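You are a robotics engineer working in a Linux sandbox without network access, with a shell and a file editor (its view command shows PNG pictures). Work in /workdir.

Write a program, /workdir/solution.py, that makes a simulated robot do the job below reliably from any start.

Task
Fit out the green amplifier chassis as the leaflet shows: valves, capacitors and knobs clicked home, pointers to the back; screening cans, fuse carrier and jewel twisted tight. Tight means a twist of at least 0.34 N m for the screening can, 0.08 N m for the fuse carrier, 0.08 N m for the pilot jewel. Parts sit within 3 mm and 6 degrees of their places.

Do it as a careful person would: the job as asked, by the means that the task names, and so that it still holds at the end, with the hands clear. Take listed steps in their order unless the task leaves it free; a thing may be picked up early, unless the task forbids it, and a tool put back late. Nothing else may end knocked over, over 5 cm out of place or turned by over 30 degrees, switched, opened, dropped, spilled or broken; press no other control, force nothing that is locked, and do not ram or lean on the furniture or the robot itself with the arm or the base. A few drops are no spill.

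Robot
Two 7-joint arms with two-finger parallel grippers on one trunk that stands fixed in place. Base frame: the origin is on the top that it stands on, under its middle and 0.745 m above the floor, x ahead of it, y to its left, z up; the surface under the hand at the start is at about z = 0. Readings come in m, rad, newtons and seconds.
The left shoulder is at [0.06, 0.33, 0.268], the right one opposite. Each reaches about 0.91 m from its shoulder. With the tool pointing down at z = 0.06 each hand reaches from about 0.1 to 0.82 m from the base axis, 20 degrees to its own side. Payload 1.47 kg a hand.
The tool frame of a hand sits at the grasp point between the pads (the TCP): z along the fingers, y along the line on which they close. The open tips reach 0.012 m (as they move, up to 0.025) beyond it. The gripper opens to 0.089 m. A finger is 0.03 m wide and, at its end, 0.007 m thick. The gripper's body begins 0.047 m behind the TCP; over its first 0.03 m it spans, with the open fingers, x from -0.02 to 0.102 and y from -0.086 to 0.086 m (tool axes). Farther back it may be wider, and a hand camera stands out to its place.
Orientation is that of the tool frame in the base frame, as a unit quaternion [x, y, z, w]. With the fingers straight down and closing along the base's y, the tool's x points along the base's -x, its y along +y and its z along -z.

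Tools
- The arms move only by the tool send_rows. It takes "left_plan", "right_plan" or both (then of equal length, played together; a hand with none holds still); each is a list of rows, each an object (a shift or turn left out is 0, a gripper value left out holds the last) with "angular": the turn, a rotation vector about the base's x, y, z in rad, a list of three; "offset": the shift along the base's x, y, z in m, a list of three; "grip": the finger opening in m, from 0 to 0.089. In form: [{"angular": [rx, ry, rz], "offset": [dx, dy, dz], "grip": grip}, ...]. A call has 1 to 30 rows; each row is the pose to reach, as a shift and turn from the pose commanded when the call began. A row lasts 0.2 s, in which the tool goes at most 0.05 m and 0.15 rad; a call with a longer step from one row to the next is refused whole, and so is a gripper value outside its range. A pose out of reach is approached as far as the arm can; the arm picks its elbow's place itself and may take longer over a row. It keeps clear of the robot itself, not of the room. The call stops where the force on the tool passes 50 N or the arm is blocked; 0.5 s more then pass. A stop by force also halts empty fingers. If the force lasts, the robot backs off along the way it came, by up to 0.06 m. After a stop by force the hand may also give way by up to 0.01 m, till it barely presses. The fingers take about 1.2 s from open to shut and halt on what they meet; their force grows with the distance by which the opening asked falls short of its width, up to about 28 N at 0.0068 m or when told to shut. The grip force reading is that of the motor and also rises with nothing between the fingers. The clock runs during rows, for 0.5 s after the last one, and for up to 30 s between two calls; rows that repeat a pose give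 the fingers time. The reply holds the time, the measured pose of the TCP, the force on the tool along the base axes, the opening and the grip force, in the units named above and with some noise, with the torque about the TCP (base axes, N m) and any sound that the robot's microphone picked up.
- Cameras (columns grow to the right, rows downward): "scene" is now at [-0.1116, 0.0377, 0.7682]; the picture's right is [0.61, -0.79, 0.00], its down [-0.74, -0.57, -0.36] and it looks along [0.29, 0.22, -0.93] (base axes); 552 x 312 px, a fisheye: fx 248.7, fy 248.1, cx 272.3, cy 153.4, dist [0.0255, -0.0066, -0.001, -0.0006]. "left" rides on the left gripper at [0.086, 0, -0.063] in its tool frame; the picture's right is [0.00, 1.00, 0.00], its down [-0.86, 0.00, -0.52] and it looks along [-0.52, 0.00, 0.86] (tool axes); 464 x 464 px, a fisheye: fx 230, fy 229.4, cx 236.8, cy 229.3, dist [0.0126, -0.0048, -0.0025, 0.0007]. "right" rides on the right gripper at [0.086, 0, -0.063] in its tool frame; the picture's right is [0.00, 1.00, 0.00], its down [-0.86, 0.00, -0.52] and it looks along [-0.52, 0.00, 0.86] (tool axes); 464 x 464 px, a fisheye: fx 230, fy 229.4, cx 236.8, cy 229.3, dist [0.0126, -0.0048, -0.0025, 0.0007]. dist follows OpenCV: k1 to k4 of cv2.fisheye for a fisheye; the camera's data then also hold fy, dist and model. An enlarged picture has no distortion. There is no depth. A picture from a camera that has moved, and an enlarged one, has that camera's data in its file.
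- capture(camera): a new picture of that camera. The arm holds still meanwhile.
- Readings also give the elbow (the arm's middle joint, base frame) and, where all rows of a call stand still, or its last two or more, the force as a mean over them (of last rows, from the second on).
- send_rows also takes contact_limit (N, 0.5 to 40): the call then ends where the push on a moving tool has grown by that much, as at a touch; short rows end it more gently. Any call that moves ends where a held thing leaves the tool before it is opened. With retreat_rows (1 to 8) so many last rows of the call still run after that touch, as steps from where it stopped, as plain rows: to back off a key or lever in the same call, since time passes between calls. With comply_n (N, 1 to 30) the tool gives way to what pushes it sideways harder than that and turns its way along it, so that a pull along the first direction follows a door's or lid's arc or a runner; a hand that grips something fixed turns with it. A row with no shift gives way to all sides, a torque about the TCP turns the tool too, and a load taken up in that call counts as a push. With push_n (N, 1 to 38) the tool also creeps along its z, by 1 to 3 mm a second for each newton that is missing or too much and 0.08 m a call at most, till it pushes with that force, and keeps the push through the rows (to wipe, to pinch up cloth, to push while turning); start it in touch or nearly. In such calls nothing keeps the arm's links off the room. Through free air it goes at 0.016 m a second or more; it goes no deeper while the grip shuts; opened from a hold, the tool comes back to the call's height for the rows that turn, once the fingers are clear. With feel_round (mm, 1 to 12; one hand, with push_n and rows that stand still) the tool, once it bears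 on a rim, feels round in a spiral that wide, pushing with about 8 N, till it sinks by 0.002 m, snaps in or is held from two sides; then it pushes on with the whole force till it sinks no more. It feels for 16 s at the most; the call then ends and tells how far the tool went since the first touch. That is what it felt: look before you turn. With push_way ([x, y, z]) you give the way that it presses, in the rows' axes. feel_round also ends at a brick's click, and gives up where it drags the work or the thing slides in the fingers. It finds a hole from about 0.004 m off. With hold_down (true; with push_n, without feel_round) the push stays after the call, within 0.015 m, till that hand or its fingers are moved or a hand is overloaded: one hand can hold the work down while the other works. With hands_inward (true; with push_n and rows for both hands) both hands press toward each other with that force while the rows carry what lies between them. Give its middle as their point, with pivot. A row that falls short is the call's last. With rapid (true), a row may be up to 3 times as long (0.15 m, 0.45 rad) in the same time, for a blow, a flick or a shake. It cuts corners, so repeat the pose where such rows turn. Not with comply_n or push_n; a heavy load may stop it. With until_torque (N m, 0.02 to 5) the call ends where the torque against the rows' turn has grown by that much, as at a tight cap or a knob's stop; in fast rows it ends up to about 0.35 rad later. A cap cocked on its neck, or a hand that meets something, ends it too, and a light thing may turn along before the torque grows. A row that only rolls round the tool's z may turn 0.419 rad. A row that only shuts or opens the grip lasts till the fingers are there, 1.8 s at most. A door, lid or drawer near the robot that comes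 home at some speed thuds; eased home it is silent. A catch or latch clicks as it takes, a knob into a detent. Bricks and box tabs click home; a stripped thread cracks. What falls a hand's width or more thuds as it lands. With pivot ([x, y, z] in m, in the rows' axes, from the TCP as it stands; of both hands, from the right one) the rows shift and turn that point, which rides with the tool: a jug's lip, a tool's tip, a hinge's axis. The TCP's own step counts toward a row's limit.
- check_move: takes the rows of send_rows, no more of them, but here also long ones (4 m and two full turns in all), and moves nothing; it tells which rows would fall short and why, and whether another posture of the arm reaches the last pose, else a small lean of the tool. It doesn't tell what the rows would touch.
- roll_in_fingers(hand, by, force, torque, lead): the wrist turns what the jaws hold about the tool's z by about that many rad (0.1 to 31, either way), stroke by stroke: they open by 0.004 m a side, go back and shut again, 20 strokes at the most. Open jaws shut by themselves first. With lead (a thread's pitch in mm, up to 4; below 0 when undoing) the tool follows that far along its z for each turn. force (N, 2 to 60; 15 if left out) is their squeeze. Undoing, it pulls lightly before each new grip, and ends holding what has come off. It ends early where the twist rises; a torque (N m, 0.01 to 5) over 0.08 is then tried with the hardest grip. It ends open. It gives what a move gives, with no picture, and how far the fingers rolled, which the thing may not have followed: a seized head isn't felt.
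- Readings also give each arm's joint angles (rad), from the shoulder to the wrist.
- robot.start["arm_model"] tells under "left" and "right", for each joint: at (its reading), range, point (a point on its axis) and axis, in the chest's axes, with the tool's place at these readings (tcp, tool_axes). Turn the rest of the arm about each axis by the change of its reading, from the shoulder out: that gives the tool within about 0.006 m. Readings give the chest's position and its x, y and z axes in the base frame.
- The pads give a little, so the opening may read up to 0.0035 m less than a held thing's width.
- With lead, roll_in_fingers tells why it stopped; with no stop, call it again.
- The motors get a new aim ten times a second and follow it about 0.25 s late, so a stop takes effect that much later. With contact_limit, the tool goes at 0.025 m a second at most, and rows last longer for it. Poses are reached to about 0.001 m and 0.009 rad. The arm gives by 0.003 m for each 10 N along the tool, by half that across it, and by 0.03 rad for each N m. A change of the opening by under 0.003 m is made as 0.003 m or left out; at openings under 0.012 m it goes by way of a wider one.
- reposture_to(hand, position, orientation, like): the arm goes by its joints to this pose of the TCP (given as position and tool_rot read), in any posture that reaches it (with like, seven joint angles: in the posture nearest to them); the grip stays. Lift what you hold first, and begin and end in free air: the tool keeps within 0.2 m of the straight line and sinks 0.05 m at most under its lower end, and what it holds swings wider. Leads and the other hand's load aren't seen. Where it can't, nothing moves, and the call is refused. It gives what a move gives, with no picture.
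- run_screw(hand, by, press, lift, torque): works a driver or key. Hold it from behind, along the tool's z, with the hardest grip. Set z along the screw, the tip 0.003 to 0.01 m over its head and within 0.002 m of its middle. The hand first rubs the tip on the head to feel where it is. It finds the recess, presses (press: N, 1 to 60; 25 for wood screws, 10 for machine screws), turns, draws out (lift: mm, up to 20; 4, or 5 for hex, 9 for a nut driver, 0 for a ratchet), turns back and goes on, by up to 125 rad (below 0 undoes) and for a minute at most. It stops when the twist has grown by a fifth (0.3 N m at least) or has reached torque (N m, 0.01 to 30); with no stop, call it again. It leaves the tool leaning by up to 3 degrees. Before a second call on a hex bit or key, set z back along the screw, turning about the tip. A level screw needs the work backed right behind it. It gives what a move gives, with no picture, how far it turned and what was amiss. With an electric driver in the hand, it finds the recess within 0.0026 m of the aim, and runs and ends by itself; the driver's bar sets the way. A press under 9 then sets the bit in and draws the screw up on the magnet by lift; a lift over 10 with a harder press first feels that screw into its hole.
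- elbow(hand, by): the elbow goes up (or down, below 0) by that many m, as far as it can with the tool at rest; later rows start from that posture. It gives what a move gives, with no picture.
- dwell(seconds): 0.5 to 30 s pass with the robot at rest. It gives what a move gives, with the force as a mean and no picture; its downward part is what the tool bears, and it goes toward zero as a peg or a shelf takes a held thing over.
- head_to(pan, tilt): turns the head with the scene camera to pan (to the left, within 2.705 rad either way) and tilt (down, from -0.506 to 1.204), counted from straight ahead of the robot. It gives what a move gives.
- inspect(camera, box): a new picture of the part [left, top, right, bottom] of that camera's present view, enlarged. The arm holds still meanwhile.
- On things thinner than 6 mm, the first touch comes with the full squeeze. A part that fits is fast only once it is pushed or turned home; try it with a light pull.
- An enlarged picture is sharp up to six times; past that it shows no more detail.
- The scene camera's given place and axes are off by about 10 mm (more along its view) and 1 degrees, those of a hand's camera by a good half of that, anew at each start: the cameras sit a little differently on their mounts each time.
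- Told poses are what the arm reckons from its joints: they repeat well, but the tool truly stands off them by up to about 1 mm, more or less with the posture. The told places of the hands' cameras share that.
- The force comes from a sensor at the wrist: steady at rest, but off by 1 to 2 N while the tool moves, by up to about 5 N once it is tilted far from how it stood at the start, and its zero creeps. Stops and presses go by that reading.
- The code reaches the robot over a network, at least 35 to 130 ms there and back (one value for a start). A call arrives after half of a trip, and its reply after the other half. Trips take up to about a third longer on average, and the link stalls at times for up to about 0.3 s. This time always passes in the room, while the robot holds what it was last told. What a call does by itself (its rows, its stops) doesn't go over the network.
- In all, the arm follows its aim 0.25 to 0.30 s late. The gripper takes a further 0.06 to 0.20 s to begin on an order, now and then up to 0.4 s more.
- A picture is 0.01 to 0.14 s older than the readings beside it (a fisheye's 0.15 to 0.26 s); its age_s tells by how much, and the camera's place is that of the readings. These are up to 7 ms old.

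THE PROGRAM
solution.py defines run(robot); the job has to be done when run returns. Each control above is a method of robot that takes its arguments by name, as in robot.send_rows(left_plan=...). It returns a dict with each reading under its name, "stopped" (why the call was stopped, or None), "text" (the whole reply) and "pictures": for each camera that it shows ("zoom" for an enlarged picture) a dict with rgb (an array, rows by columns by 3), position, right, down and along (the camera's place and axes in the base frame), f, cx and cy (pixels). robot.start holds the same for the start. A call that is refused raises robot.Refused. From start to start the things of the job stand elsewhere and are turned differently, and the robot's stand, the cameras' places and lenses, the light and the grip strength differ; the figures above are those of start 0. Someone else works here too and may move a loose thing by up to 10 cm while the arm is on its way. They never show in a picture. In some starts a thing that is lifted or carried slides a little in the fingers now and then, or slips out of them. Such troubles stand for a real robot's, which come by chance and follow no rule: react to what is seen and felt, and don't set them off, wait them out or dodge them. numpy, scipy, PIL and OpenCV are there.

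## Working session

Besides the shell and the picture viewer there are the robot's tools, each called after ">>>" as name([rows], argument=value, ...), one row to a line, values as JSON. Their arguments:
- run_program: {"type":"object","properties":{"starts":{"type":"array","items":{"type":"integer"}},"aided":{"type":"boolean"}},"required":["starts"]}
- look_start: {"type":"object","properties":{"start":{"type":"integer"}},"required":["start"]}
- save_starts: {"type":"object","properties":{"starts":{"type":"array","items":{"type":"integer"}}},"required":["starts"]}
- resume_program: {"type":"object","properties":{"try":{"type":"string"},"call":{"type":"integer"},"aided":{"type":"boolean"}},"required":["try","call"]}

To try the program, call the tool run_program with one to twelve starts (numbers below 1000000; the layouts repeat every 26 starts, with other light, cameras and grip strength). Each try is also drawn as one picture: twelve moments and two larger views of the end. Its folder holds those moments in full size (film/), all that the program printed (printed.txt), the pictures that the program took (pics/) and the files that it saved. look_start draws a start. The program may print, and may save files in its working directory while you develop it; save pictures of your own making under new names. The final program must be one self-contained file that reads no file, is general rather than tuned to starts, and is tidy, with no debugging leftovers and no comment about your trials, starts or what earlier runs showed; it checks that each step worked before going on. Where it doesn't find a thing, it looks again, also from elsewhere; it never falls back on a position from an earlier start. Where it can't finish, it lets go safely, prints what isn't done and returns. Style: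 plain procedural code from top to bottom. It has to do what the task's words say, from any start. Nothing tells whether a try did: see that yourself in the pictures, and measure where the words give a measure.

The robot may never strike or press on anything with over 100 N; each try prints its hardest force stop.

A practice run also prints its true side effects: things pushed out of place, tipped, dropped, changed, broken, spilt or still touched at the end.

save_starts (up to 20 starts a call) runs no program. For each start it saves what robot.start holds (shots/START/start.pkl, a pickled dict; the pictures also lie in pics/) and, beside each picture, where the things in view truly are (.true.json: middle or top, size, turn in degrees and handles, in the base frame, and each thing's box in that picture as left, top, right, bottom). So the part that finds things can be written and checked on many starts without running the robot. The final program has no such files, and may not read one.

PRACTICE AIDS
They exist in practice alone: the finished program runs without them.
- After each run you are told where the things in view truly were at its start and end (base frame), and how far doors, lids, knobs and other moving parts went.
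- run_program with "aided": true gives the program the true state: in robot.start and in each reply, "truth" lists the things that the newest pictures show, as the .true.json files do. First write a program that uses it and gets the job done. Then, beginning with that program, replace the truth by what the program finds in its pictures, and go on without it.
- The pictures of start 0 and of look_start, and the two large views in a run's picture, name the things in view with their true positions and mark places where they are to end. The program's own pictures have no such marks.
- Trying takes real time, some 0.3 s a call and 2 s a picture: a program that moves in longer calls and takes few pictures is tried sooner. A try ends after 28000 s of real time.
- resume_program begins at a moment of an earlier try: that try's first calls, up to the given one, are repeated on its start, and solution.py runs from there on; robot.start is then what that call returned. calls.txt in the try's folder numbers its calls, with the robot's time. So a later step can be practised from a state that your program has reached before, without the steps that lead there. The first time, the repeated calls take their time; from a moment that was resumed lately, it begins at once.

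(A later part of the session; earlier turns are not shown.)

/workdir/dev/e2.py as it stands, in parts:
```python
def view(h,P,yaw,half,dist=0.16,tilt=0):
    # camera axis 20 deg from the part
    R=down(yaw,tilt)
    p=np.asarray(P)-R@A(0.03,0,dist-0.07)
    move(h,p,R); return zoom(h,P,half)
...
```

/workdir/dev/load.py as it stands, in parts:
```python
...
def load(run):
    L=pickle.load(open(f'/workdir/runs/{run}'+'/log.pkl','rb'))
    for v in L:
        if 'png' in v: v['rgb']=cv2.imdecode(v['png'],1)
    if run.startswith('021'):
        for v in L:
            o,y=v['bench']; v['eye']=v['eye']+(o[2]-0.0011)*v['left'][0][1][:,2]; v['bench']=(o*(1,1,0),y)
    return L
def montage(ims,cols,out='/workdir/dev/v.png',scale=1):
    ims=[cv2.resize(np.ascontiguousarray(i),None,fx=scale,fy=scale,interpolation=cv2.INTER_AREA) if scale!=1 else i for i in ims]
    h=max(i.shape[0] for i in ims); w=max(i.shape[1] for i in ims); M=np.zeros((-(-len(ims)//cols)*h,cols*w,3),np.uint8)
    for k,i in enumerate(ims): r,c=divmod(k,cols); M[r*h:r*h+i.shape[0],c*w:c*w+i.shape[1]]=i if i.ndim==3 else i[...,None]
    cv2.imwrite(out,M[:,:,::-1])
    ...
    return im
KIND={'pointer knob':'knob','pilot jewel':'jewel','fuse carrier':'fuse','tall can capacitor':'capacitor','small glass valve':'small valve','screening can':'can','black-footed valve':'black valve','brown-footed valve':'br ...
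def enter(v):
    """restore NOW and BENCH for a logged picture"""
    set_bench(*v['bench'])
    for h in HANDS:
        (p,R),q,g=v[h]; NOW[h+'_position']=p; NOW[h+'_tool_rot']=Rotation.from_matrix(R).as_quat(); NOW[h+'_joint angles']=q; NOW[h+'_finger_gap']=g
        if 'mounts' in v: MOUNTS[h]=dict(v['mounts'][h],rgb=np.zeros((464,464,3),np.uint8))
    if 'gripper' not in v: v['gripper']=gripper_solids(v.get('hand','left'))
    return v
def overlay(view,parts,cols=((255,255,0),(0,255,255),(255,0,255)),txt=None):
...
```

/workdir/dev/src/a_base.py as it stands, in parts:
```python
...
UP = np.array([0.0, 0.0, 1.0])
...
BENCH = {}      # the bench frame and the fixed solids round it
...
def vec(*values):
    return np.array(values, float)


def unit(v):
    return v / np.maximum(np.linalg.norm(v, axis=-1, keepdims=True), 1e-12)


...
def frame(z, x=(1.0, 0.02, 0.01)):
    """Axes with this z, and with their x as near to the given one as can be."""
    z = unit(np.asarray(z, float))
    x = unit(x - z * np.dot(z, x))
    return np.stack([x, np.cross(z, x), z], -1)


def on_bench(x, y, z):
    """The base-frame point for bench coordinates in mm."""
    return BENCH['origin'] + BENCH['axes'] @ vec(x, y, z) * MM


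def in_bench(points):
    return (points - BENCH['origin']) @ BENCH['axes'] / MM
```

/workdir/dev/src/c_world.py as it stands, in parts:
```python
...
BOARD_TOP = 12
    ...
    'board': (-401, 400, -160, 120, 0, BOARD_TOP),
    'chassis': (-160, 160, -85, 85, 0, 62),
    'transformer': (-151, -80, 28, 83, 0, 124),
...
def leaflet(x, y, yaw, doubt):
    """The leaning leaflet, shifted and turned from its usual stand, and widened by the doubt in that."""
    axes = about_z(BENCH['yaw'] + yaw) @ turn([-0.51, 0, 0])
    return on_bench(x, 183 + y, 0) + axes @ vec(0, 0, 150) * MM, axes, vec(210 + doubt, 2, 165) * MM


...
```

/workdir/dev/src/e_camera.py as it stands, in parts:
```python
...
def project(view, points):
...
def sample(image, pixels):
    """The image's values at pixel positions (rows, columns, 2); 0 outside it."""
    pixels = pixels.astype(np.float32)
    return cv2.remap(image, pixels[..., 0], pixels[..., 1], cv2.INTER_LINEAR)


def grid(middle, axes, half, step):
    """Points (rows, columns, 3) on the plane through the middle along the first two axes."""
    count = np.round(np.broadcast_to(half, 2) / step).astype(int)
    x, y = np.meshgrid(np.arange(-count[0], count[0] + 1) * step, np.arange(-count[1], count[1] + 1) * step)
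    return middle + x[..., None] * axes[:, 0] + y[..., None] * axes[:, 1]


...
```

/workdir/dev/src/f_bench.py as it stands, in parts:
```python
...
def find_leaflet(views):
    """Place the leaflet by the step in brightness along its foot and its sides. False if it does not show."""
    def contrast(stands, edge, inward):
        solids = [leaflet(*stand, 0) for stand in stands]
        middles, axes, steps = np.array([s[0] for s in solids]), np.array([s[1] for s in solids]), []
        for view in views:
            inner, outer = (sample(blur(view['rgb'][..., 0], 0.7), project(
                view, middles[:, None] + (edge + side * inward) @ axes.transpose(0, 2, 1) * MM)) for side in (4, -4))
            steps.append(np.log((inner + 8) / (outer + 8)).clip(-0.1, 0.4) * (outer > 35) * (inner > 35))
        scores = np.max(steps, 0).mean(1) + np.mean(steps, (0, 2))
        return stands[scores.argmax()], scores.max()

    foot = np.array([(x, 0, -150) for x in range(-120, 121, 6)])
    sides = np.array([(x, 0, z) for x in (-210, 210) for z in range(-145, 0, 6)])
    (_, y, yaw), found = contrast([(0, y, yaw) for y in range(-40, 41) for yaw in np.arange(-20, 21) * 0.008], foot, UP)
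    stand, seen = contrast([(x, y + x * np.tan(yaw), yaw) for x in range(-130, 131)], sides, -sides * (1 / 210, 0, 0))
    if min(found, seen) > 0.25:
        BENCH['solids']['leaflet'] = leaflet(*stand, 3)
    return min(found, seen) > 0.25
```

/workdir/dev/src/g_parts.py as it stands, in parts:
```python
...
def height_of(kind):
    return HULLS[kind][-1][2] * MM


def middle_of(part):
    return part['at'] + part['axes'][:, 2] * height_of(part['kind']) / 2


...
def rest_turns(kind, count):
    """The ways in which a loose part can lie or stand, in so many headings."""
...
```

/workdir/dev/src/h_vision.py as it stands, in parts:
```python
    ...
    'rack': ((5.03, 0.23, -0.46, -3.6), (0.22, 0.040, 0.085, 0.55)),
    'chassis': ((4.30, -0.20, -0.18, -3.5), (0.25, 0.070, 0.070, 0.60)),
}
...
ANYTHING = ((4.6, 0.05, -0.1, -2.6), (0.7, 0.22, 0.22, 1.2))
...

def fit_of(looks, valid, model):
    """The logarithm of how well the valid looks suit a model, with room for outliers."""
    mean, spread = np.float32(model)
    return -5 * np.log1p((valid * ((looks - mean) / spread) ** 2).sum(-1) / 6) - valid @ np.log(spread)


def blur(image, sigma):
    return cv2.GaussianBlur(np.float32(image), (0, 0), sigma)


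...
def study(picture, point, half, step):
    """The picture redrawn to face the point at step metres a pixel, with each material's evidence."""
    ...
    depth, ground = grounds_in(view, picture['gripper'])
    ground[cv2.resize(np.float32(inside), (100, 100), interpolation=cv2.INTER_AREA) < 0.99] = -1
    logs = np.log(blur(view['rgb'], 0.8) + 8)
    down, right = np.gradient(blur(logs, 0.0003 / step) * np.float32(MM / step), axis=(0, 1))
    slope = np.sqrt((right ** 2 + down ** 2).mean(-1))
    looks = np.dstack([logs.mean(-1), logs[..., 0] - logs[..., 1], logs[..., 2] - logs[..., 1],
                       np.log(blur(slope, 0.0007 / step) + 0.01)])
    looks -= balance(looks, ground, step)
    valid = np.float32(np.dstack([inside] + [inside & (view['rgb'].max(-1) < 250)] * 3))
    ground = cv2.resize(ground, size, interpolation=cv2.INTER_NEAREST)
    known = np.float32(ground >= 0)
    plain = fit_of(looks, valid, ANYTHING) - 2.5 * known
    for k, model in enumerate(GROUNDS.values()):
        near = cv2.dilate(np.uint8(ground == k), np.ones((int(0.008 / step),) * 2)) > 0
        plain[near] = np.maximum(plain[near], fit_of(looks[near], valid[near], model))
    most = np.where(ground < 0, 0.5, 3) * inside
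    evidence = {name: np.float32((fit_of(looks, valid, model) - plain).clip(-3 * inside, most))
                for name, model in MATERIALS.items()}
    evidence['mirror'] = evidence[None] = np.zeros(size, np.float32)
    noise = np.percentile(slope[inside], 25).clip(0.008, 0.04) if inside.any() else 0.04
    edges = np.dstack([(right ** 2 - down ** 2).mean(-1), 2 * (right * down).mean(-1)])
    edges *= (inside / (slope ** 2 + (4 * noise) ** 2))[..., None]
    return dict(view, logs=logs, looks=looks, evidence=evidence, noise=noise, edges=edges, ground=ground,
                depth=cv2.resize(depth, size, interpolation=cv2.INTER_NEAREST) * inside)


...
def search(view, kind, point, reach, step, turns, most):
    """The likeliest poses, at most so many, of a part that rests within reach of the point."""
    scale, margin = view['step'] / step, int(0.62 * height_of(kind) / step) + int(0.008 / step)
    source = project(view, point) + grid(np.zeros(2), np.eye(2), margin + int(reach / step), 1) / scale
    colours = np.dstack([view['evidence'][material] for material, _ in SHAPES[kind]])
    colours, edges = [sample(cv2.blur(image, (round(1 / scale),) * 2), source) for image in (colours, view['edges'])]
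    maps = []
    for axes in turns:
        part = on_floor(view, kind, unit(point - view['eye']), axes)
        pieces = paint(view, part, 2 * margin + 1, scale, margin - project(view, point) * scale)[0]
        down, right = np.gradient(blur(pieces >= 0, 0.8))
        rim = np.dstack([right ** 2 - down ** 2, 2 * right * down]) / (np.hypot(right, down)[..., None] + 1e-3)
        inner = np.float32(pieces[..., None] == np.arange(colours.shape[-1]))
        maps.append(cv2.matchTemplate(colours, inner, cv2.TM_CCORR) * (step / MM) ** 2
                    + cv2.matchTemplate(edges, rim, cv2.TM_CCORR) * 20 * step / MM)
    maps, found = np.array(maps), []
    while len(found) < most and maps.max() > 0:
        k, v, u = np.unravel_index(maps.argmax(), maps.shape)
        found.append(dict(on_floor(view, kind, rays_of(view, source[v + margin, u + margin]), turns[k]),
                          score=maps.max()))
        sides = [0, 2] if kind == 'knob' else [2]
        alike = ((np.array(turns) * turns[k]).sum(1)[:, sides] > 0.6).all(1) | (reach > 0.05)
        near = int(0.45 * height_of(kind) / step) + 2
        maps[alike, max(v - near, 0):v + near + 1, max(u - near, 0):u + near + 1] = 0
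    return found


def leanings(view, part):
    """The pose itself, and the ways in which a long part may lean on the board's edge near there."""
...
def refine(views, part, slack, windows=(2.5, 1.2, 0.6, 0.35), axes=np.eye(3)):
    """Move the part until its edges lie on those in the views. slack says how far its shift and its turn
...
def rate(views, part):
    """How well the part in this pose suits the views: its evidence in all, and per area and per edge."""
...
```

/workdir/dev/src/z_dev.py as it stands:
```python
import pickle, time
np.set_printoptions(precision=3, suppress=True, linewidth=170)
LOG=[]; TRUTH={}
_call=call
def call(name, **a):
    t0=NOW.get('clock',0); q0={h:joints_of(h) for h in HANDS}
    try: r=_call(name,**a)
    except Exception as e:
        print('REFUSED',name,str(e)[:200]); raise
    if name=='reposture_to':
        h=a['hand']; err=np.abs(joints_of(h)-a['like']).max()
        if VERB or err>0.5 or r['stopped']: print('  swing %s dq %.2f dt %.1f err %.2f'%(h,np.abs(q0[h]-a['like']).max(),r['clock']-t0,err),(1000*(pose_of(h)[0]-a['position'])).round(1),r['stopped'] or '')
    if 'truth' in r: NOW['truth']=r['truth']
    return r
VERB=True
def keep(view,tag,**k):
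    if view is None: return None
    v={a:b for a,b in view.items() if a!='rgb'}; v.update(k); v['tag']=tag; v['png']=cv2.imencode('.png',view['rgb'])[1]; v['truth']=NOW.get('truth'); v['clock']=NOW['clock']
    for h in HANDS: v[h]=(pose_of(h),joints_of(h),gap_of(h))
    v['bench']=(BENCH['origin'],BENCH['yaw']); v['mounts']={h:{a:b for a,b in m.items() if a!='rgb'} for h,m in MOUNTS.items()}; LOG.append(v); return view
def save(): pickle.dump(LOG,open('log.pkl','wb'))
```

View /workdir/dev/v.png

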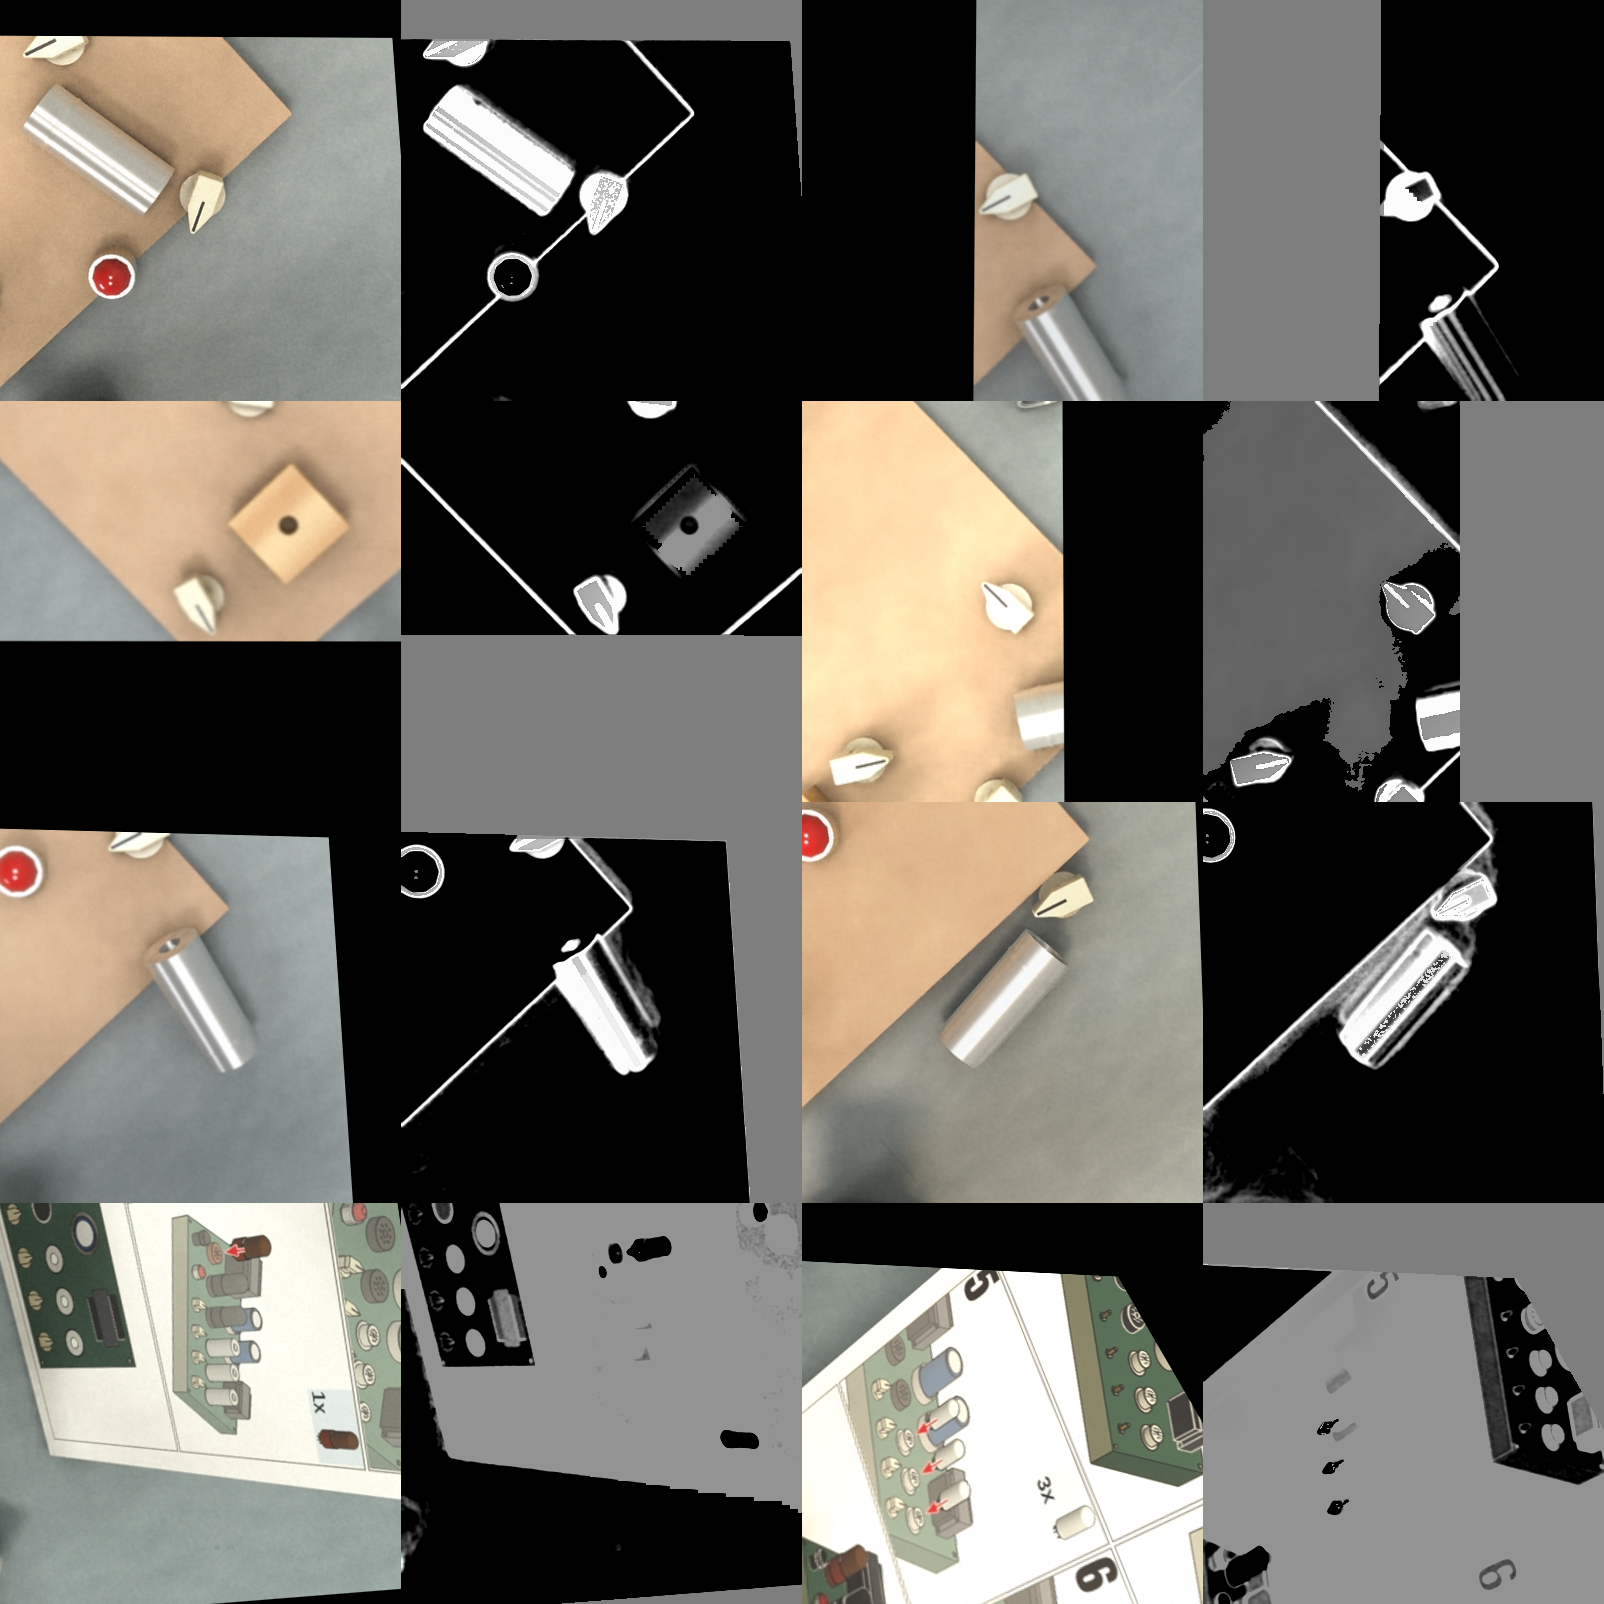

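```bash
cd /workdir; python3 - <<'E'
p='dev/src/h_vision.py'; s=open(p).read()
s=s.replace('''def fit_of(looks, valid, model):
    """The logarithm of how well the valid looks suit a model, with room for outliers."""
    mean, spread = np.float32(model)
    return -5 * np.log1p((valid * ((looks - mean) / spread) ** 2).sum(-1) / 6) - valid @ np.log(spread)
''','''def fit_of(looks, model, doubt):
    """The logarithm of how well the looks suit a model, with room for outliers and for overexposure."""
    mean, spread = np.float32(model)
    spread, ones = spread + doubt, np.ones(4, np.float32)
    return -5 * np.log1p(((looks - mean) / spread) ** 2 @ ones / 6) - np.log(spread) @ ones
''')
s=s.replace("""    valid = np.float32(np.dstack([inside] + [inside & (view['rgb'].max(-1) < 250)] * 3))
""","""    blown = np.float32(view['rgb'].max(-1, keepdims=True) >= 250)
""")
s=s.replace("""    known = np.float32(ground >= 0)
    plain = fit_of(looks, valid, ANYTHING) - 2.5 * known
""","""    plain = fit_of(looks, ANYTHING, 0) - 2.5 * (ground >= 0)
""")
s=s.replace("fit_of(looks[near], valid[near], model))","fit_of(looks[near], model, blown[near] * np.float32([0, 0.04, 0.02, 0])))")
s=s.replace("""    evidence = {name: np.float32((fit_of(looks, valid, model) - plain).clip(-3 * inside, most))
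""","""    doubt = blown * np.float32([0.15, 0.07, 0.08, 0.5])
    evidence = {name: np.float32((fit_of(looks, model, doubt) - plain).clip(-3 * inside, most))
""")
s=s.replace("""    'chassis': ((4.30""","""    'label': ((5.05, 0.07, -0.22, -3.2), (0.25, 0.035, 0.050, 1.00)),
    'block': ((5.05, 0.23, -0.40, -3.6), (0.22, 0.040, 0.085, 0.55)),
    'chassis': ((4.30""")
s=s.replace("""    colours = np.dstack([view['evidence'][material] for material, _ in SHAPES[kind]])
""","""    colours = [view['evidence'][material] for material, _ in SHAPES[kind]]
    colours = np.dstack(colours + [np.max(colours, 0).clip(0)])
""")
s=s.replace("""        inner = np.float32(pieces[..., None] == np.arange(colours.shape[-1]))
""","""        inner = np.float32(pieces[..., None] == np.arange(colours.shape[-1]))
        inner[..., -1] = -1.0 * (blur(pieces >= 0, 0.003 / step) > 0.08) * (pieces < 0)
""")
open(p,'w').write(s)
p='dev/src/c_world.py'; s=open(p).read()
s=s.replace("""    'chassis': (-160""","""    'label': (-381, -271, -158, -137, 0, BOARD_TOP + 0.1),
    'chassis': (-160""")
open(p,'w').write(s)
E
cat > dev/t10.py <<'E'
exec(open('/workdir/dev/load.py').read())
ims=[]
SURVEY=[(-400,-130),(-420,140),(-150,-210),(-150,160),(100,160),(130,-190),(340,100),(350,-130)];pts=[(x+dx,y+dy) for x,y in SURVEY for dx in(-75,75) for dy in(-75,75)]
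for s,xy,kind in ((2,(188,251),'can'),(0,(201,248),'can'),(24,(-277,316),'can'),(24,(324,82),'knob')):
    L=load('021_start%d'%s); W=[enter(v) for v in L if v['tag']=='wide']; find_leaflet([W[3],W[4]]); lf=BENCH['solids']['leaflet']
    C=[c for c in pickle.load(open('/tmp/sv%d.pkl'%s,'rb')) if c['kind']==kind]; b=min(C,key=lambda c:np.linalg.norm(in_bench(middle_of(c))[:2]-xy))
    v=enter([v for v in L if v['tag']=='tile'][b['tile']]); BENCH['solids']['leaflet']=lf; w=study(v,on_bench(*pts[b['tile']],15),0.125,0.0005)
    ims+=[overlay(w,[b]),np.uint8((w['evidence'][SHAPES[kind][1][0]]+3)*42),np.uint8(w['ground']*35+35)]
montage(ims,6,scale=0.6)
E
python3 dev/t10.py
```

```text
(no output)
```

View /workdir/dev/v.png

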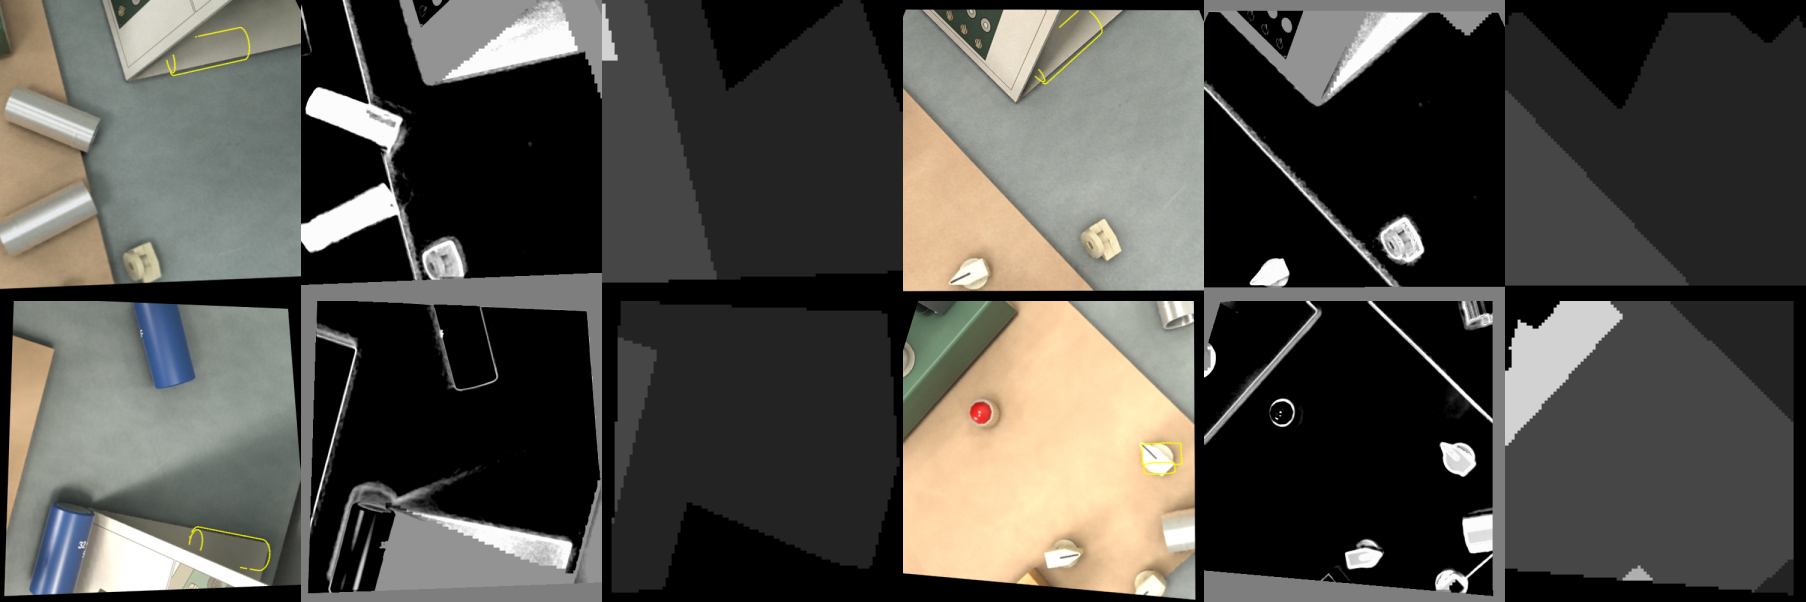

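```bash
cd /workdir; python3 - <<'E'
p='dev/src/f_bench.py'; s=open(p).read()
s=s.replace("""        BENCH['solids']['leaflet'] = leaflet(*stand, 3)
""","""        middle, axes, half = BENCH['solids']['leaflet'] = leaflet(*stand, 3)
        level = frame(UP, axes[:, 0])
        BENCH['solids']['leaflet foot'] = (middle * (1, 1, 0) + 0.015 * level[:, 1], level, vec(half[0], 0.088, 0.003))
""")
open(p,'w').write(s)
E
cat > dev/t11.py <<'E'
exec(open('/workdir/dev/load.py').read())
ims=[]; E=[]
for s in (0,4,6,14,21,24,11,2):
    L=load('021_start%d'%s); G={}; W=[enter(v) for v in L if v['tag']=='wide']; find_leaflet([W[3],W[4]]); SO=BENCH['solids']
    for v in L:
        if v['tag']=='close' and KIND[v['thing']['name']] in('can','capacitor'): G.setdefault(tuple(v['thing']['centre']),[]).append(enter(v))
    BENCH['solids']=SO
    for c,vs in G.items():
        t=vs[0]['thing']; kind=KIND[t['name']]; c=vec(*c); views=[study(v,c,0.065,0.0003) for v in vs]
        cands=[q for p in search(views[0],kind,c,0.012,0.001,rest_turns(kind,72),4) for q in leanings(views[0],p)]
        p=max([rate(views,refine(views,p,(0.01,0.01,0.004,0.2,0.2,0.3))) for p in cands],key=lambda p:p['score'])
        for w in views:
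            a=p['axes'][:,2]; sg=np.sign((w['eye']-c)@a); end=middle_of(p)+sg*a*height_of(kind)/2; ang=np.degrees(np.arcsin(unit(w['eye']-end)@a*sg))
            if ang<10: continue
            F=frame(a*sg,w['eye']-end)[:,[1,0,2]]*(1,-1,1); px=project(w,grid(end,F,0.02,0.00025)); im=sample(w['rgb'],px).copy()
            cv2.putText(im,'%d %.0f %s'%(len(E),ang,'top' if sg>0 else 'bot'),(2,12),0,0.45,(255,255,0)); ims.append(im); E.append((kind,ang,sample(w['logs'],px),w['noise'],{m:sample(w['evidence'][m],px) for m in ('blue','disc')}))
montage(ims,10); pickle.dump(E,open('/tmp/ends.pkl','wb'))
E
python3 dev/t11.py; sed -n 1,200p dev/e12.py | head -70
```

```text
def chk(h,p,R,tag):
    p0,R0=pose(h); w=Rot.from_matrix(R@R0.T).as_rotvec()
    r=S['robot'].check_move(left_plan=[dict(offset=(p+A(0,0,0.2)-p0).tolist(),angular=w.tolist()),dict(offset=(p-p0).tolist(),angular=w.tolist())])
    print(tag,{k:v for k,v in r.items() if k not in('pictures','truth') and not k.startswith(('left','right','chest'))})
def run(robot):
    init(robot); h='left'
    move('right',A(0.22,-0.3,0.35)); move('right',A(0.05,-0.56,0.42),down(-100)); print(S['right_position'],S['right_joint angles'],S['right_elbow'])
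    go(h,A(0.3,0.15,0.25),down(-45))
    for (x,y,yaw) in [(0.024,0.205,-90),(0.024,0.205,-140),(0.024,0.205,0),(0.078,0.233,-90),(0.078,0.233,-30),(0.153,0.233,-45),(0.181,0.325,0),(0.181,0.325,90),(0.181,0.325,180),(0.065,-0.05,0),(0.065,-0.05,180),(0.072,0.0,180)]:
        chk(h,A(x,y,0.03),down(yaw+180),(x,y,yaw))
    for pan,tilt in ((-1.2,1.0),(-2.2,1.0),(0.3,0.7)):
        note(robot.head_to(pan=pan,tilt=tilt)); cap('scene')
    for P,yaw in (((0.2,0.05,0.3),-135),((0.2,0.05,0.3),-45),((0.2,0.1,0.3),45)):
        go(h,A(*P),down(yaw+180 if 0 else yaw)); dwell(); cap(h)
    go(h,A(0.25,0.1,0.2),down(-160,35)); dwell(); cap(h)
    save()
```

View /workdir/dev/v.png

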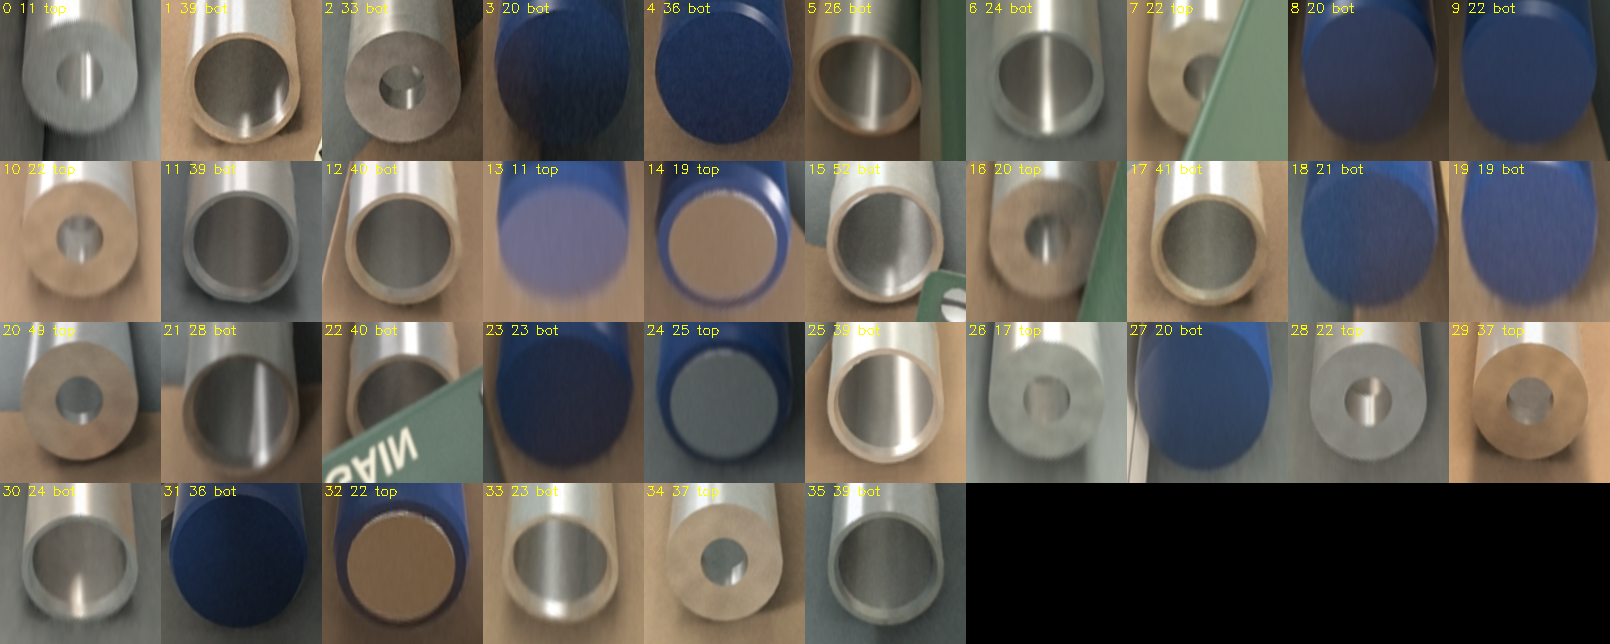

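```bash
cd /workdir; ls; ls dev dev/src; wc -l dev/src/*; cat dev/build.sh
```

```text
dev
pics
runs
shots
solution.py
start0
dev:
build.sh
cal0.pkl
cal2.pkl
cal5.pkl
core0.py
e1.py
e10.py
e11.py
e12.py
e13.py
e14.py
e15.py
e16.py
e2.py
e3.py
e4.py
e5.py
e6.py
e7.py
e8.py
e9.py
ik0.py
kin.py
last.sh
lay.py
lib0.py
load.py
m1.py
m2.py
m3.py
m4.py
m5.py
m6.py
m7.py
m8.py
m9.py
mont.py
ortho.py
sight.pkl
src
t1.py
t10.py
t11.py
t2.py
t3.py
t4.py
t5.py
t6.py
t7.py
t8.py
t9.py
tab.py
v.png
x0.py

dev/src:
a_base.py
b_arm.py
c_world.py
d_motion.py
e_camera.py
f_bench.py
g_parts.py
h_vision.py
i_plan.py
z_dev.py
   69 dev/src/a_base.py
  101 dev/src/b_arm.py
  111 dev/src/c_world.py
  146 dev/src/d_motion.py
  105 dev/src/e_camera.py
  132 dev/src/f_bench.py
   99 dev/src/g_parts.py
  269 dev/src/h_vision.py
  238 dev/src/i_plan.py
   21 dev/src/z_dev.py
 1291 total
#!/bin/bash
cd /workdir; cat dev/src/[a-y]_*.py dev/src/z_dev.py "$@" > solution.py; python3 -c "import ast;ast.parse(open('solution.py').read())"
```

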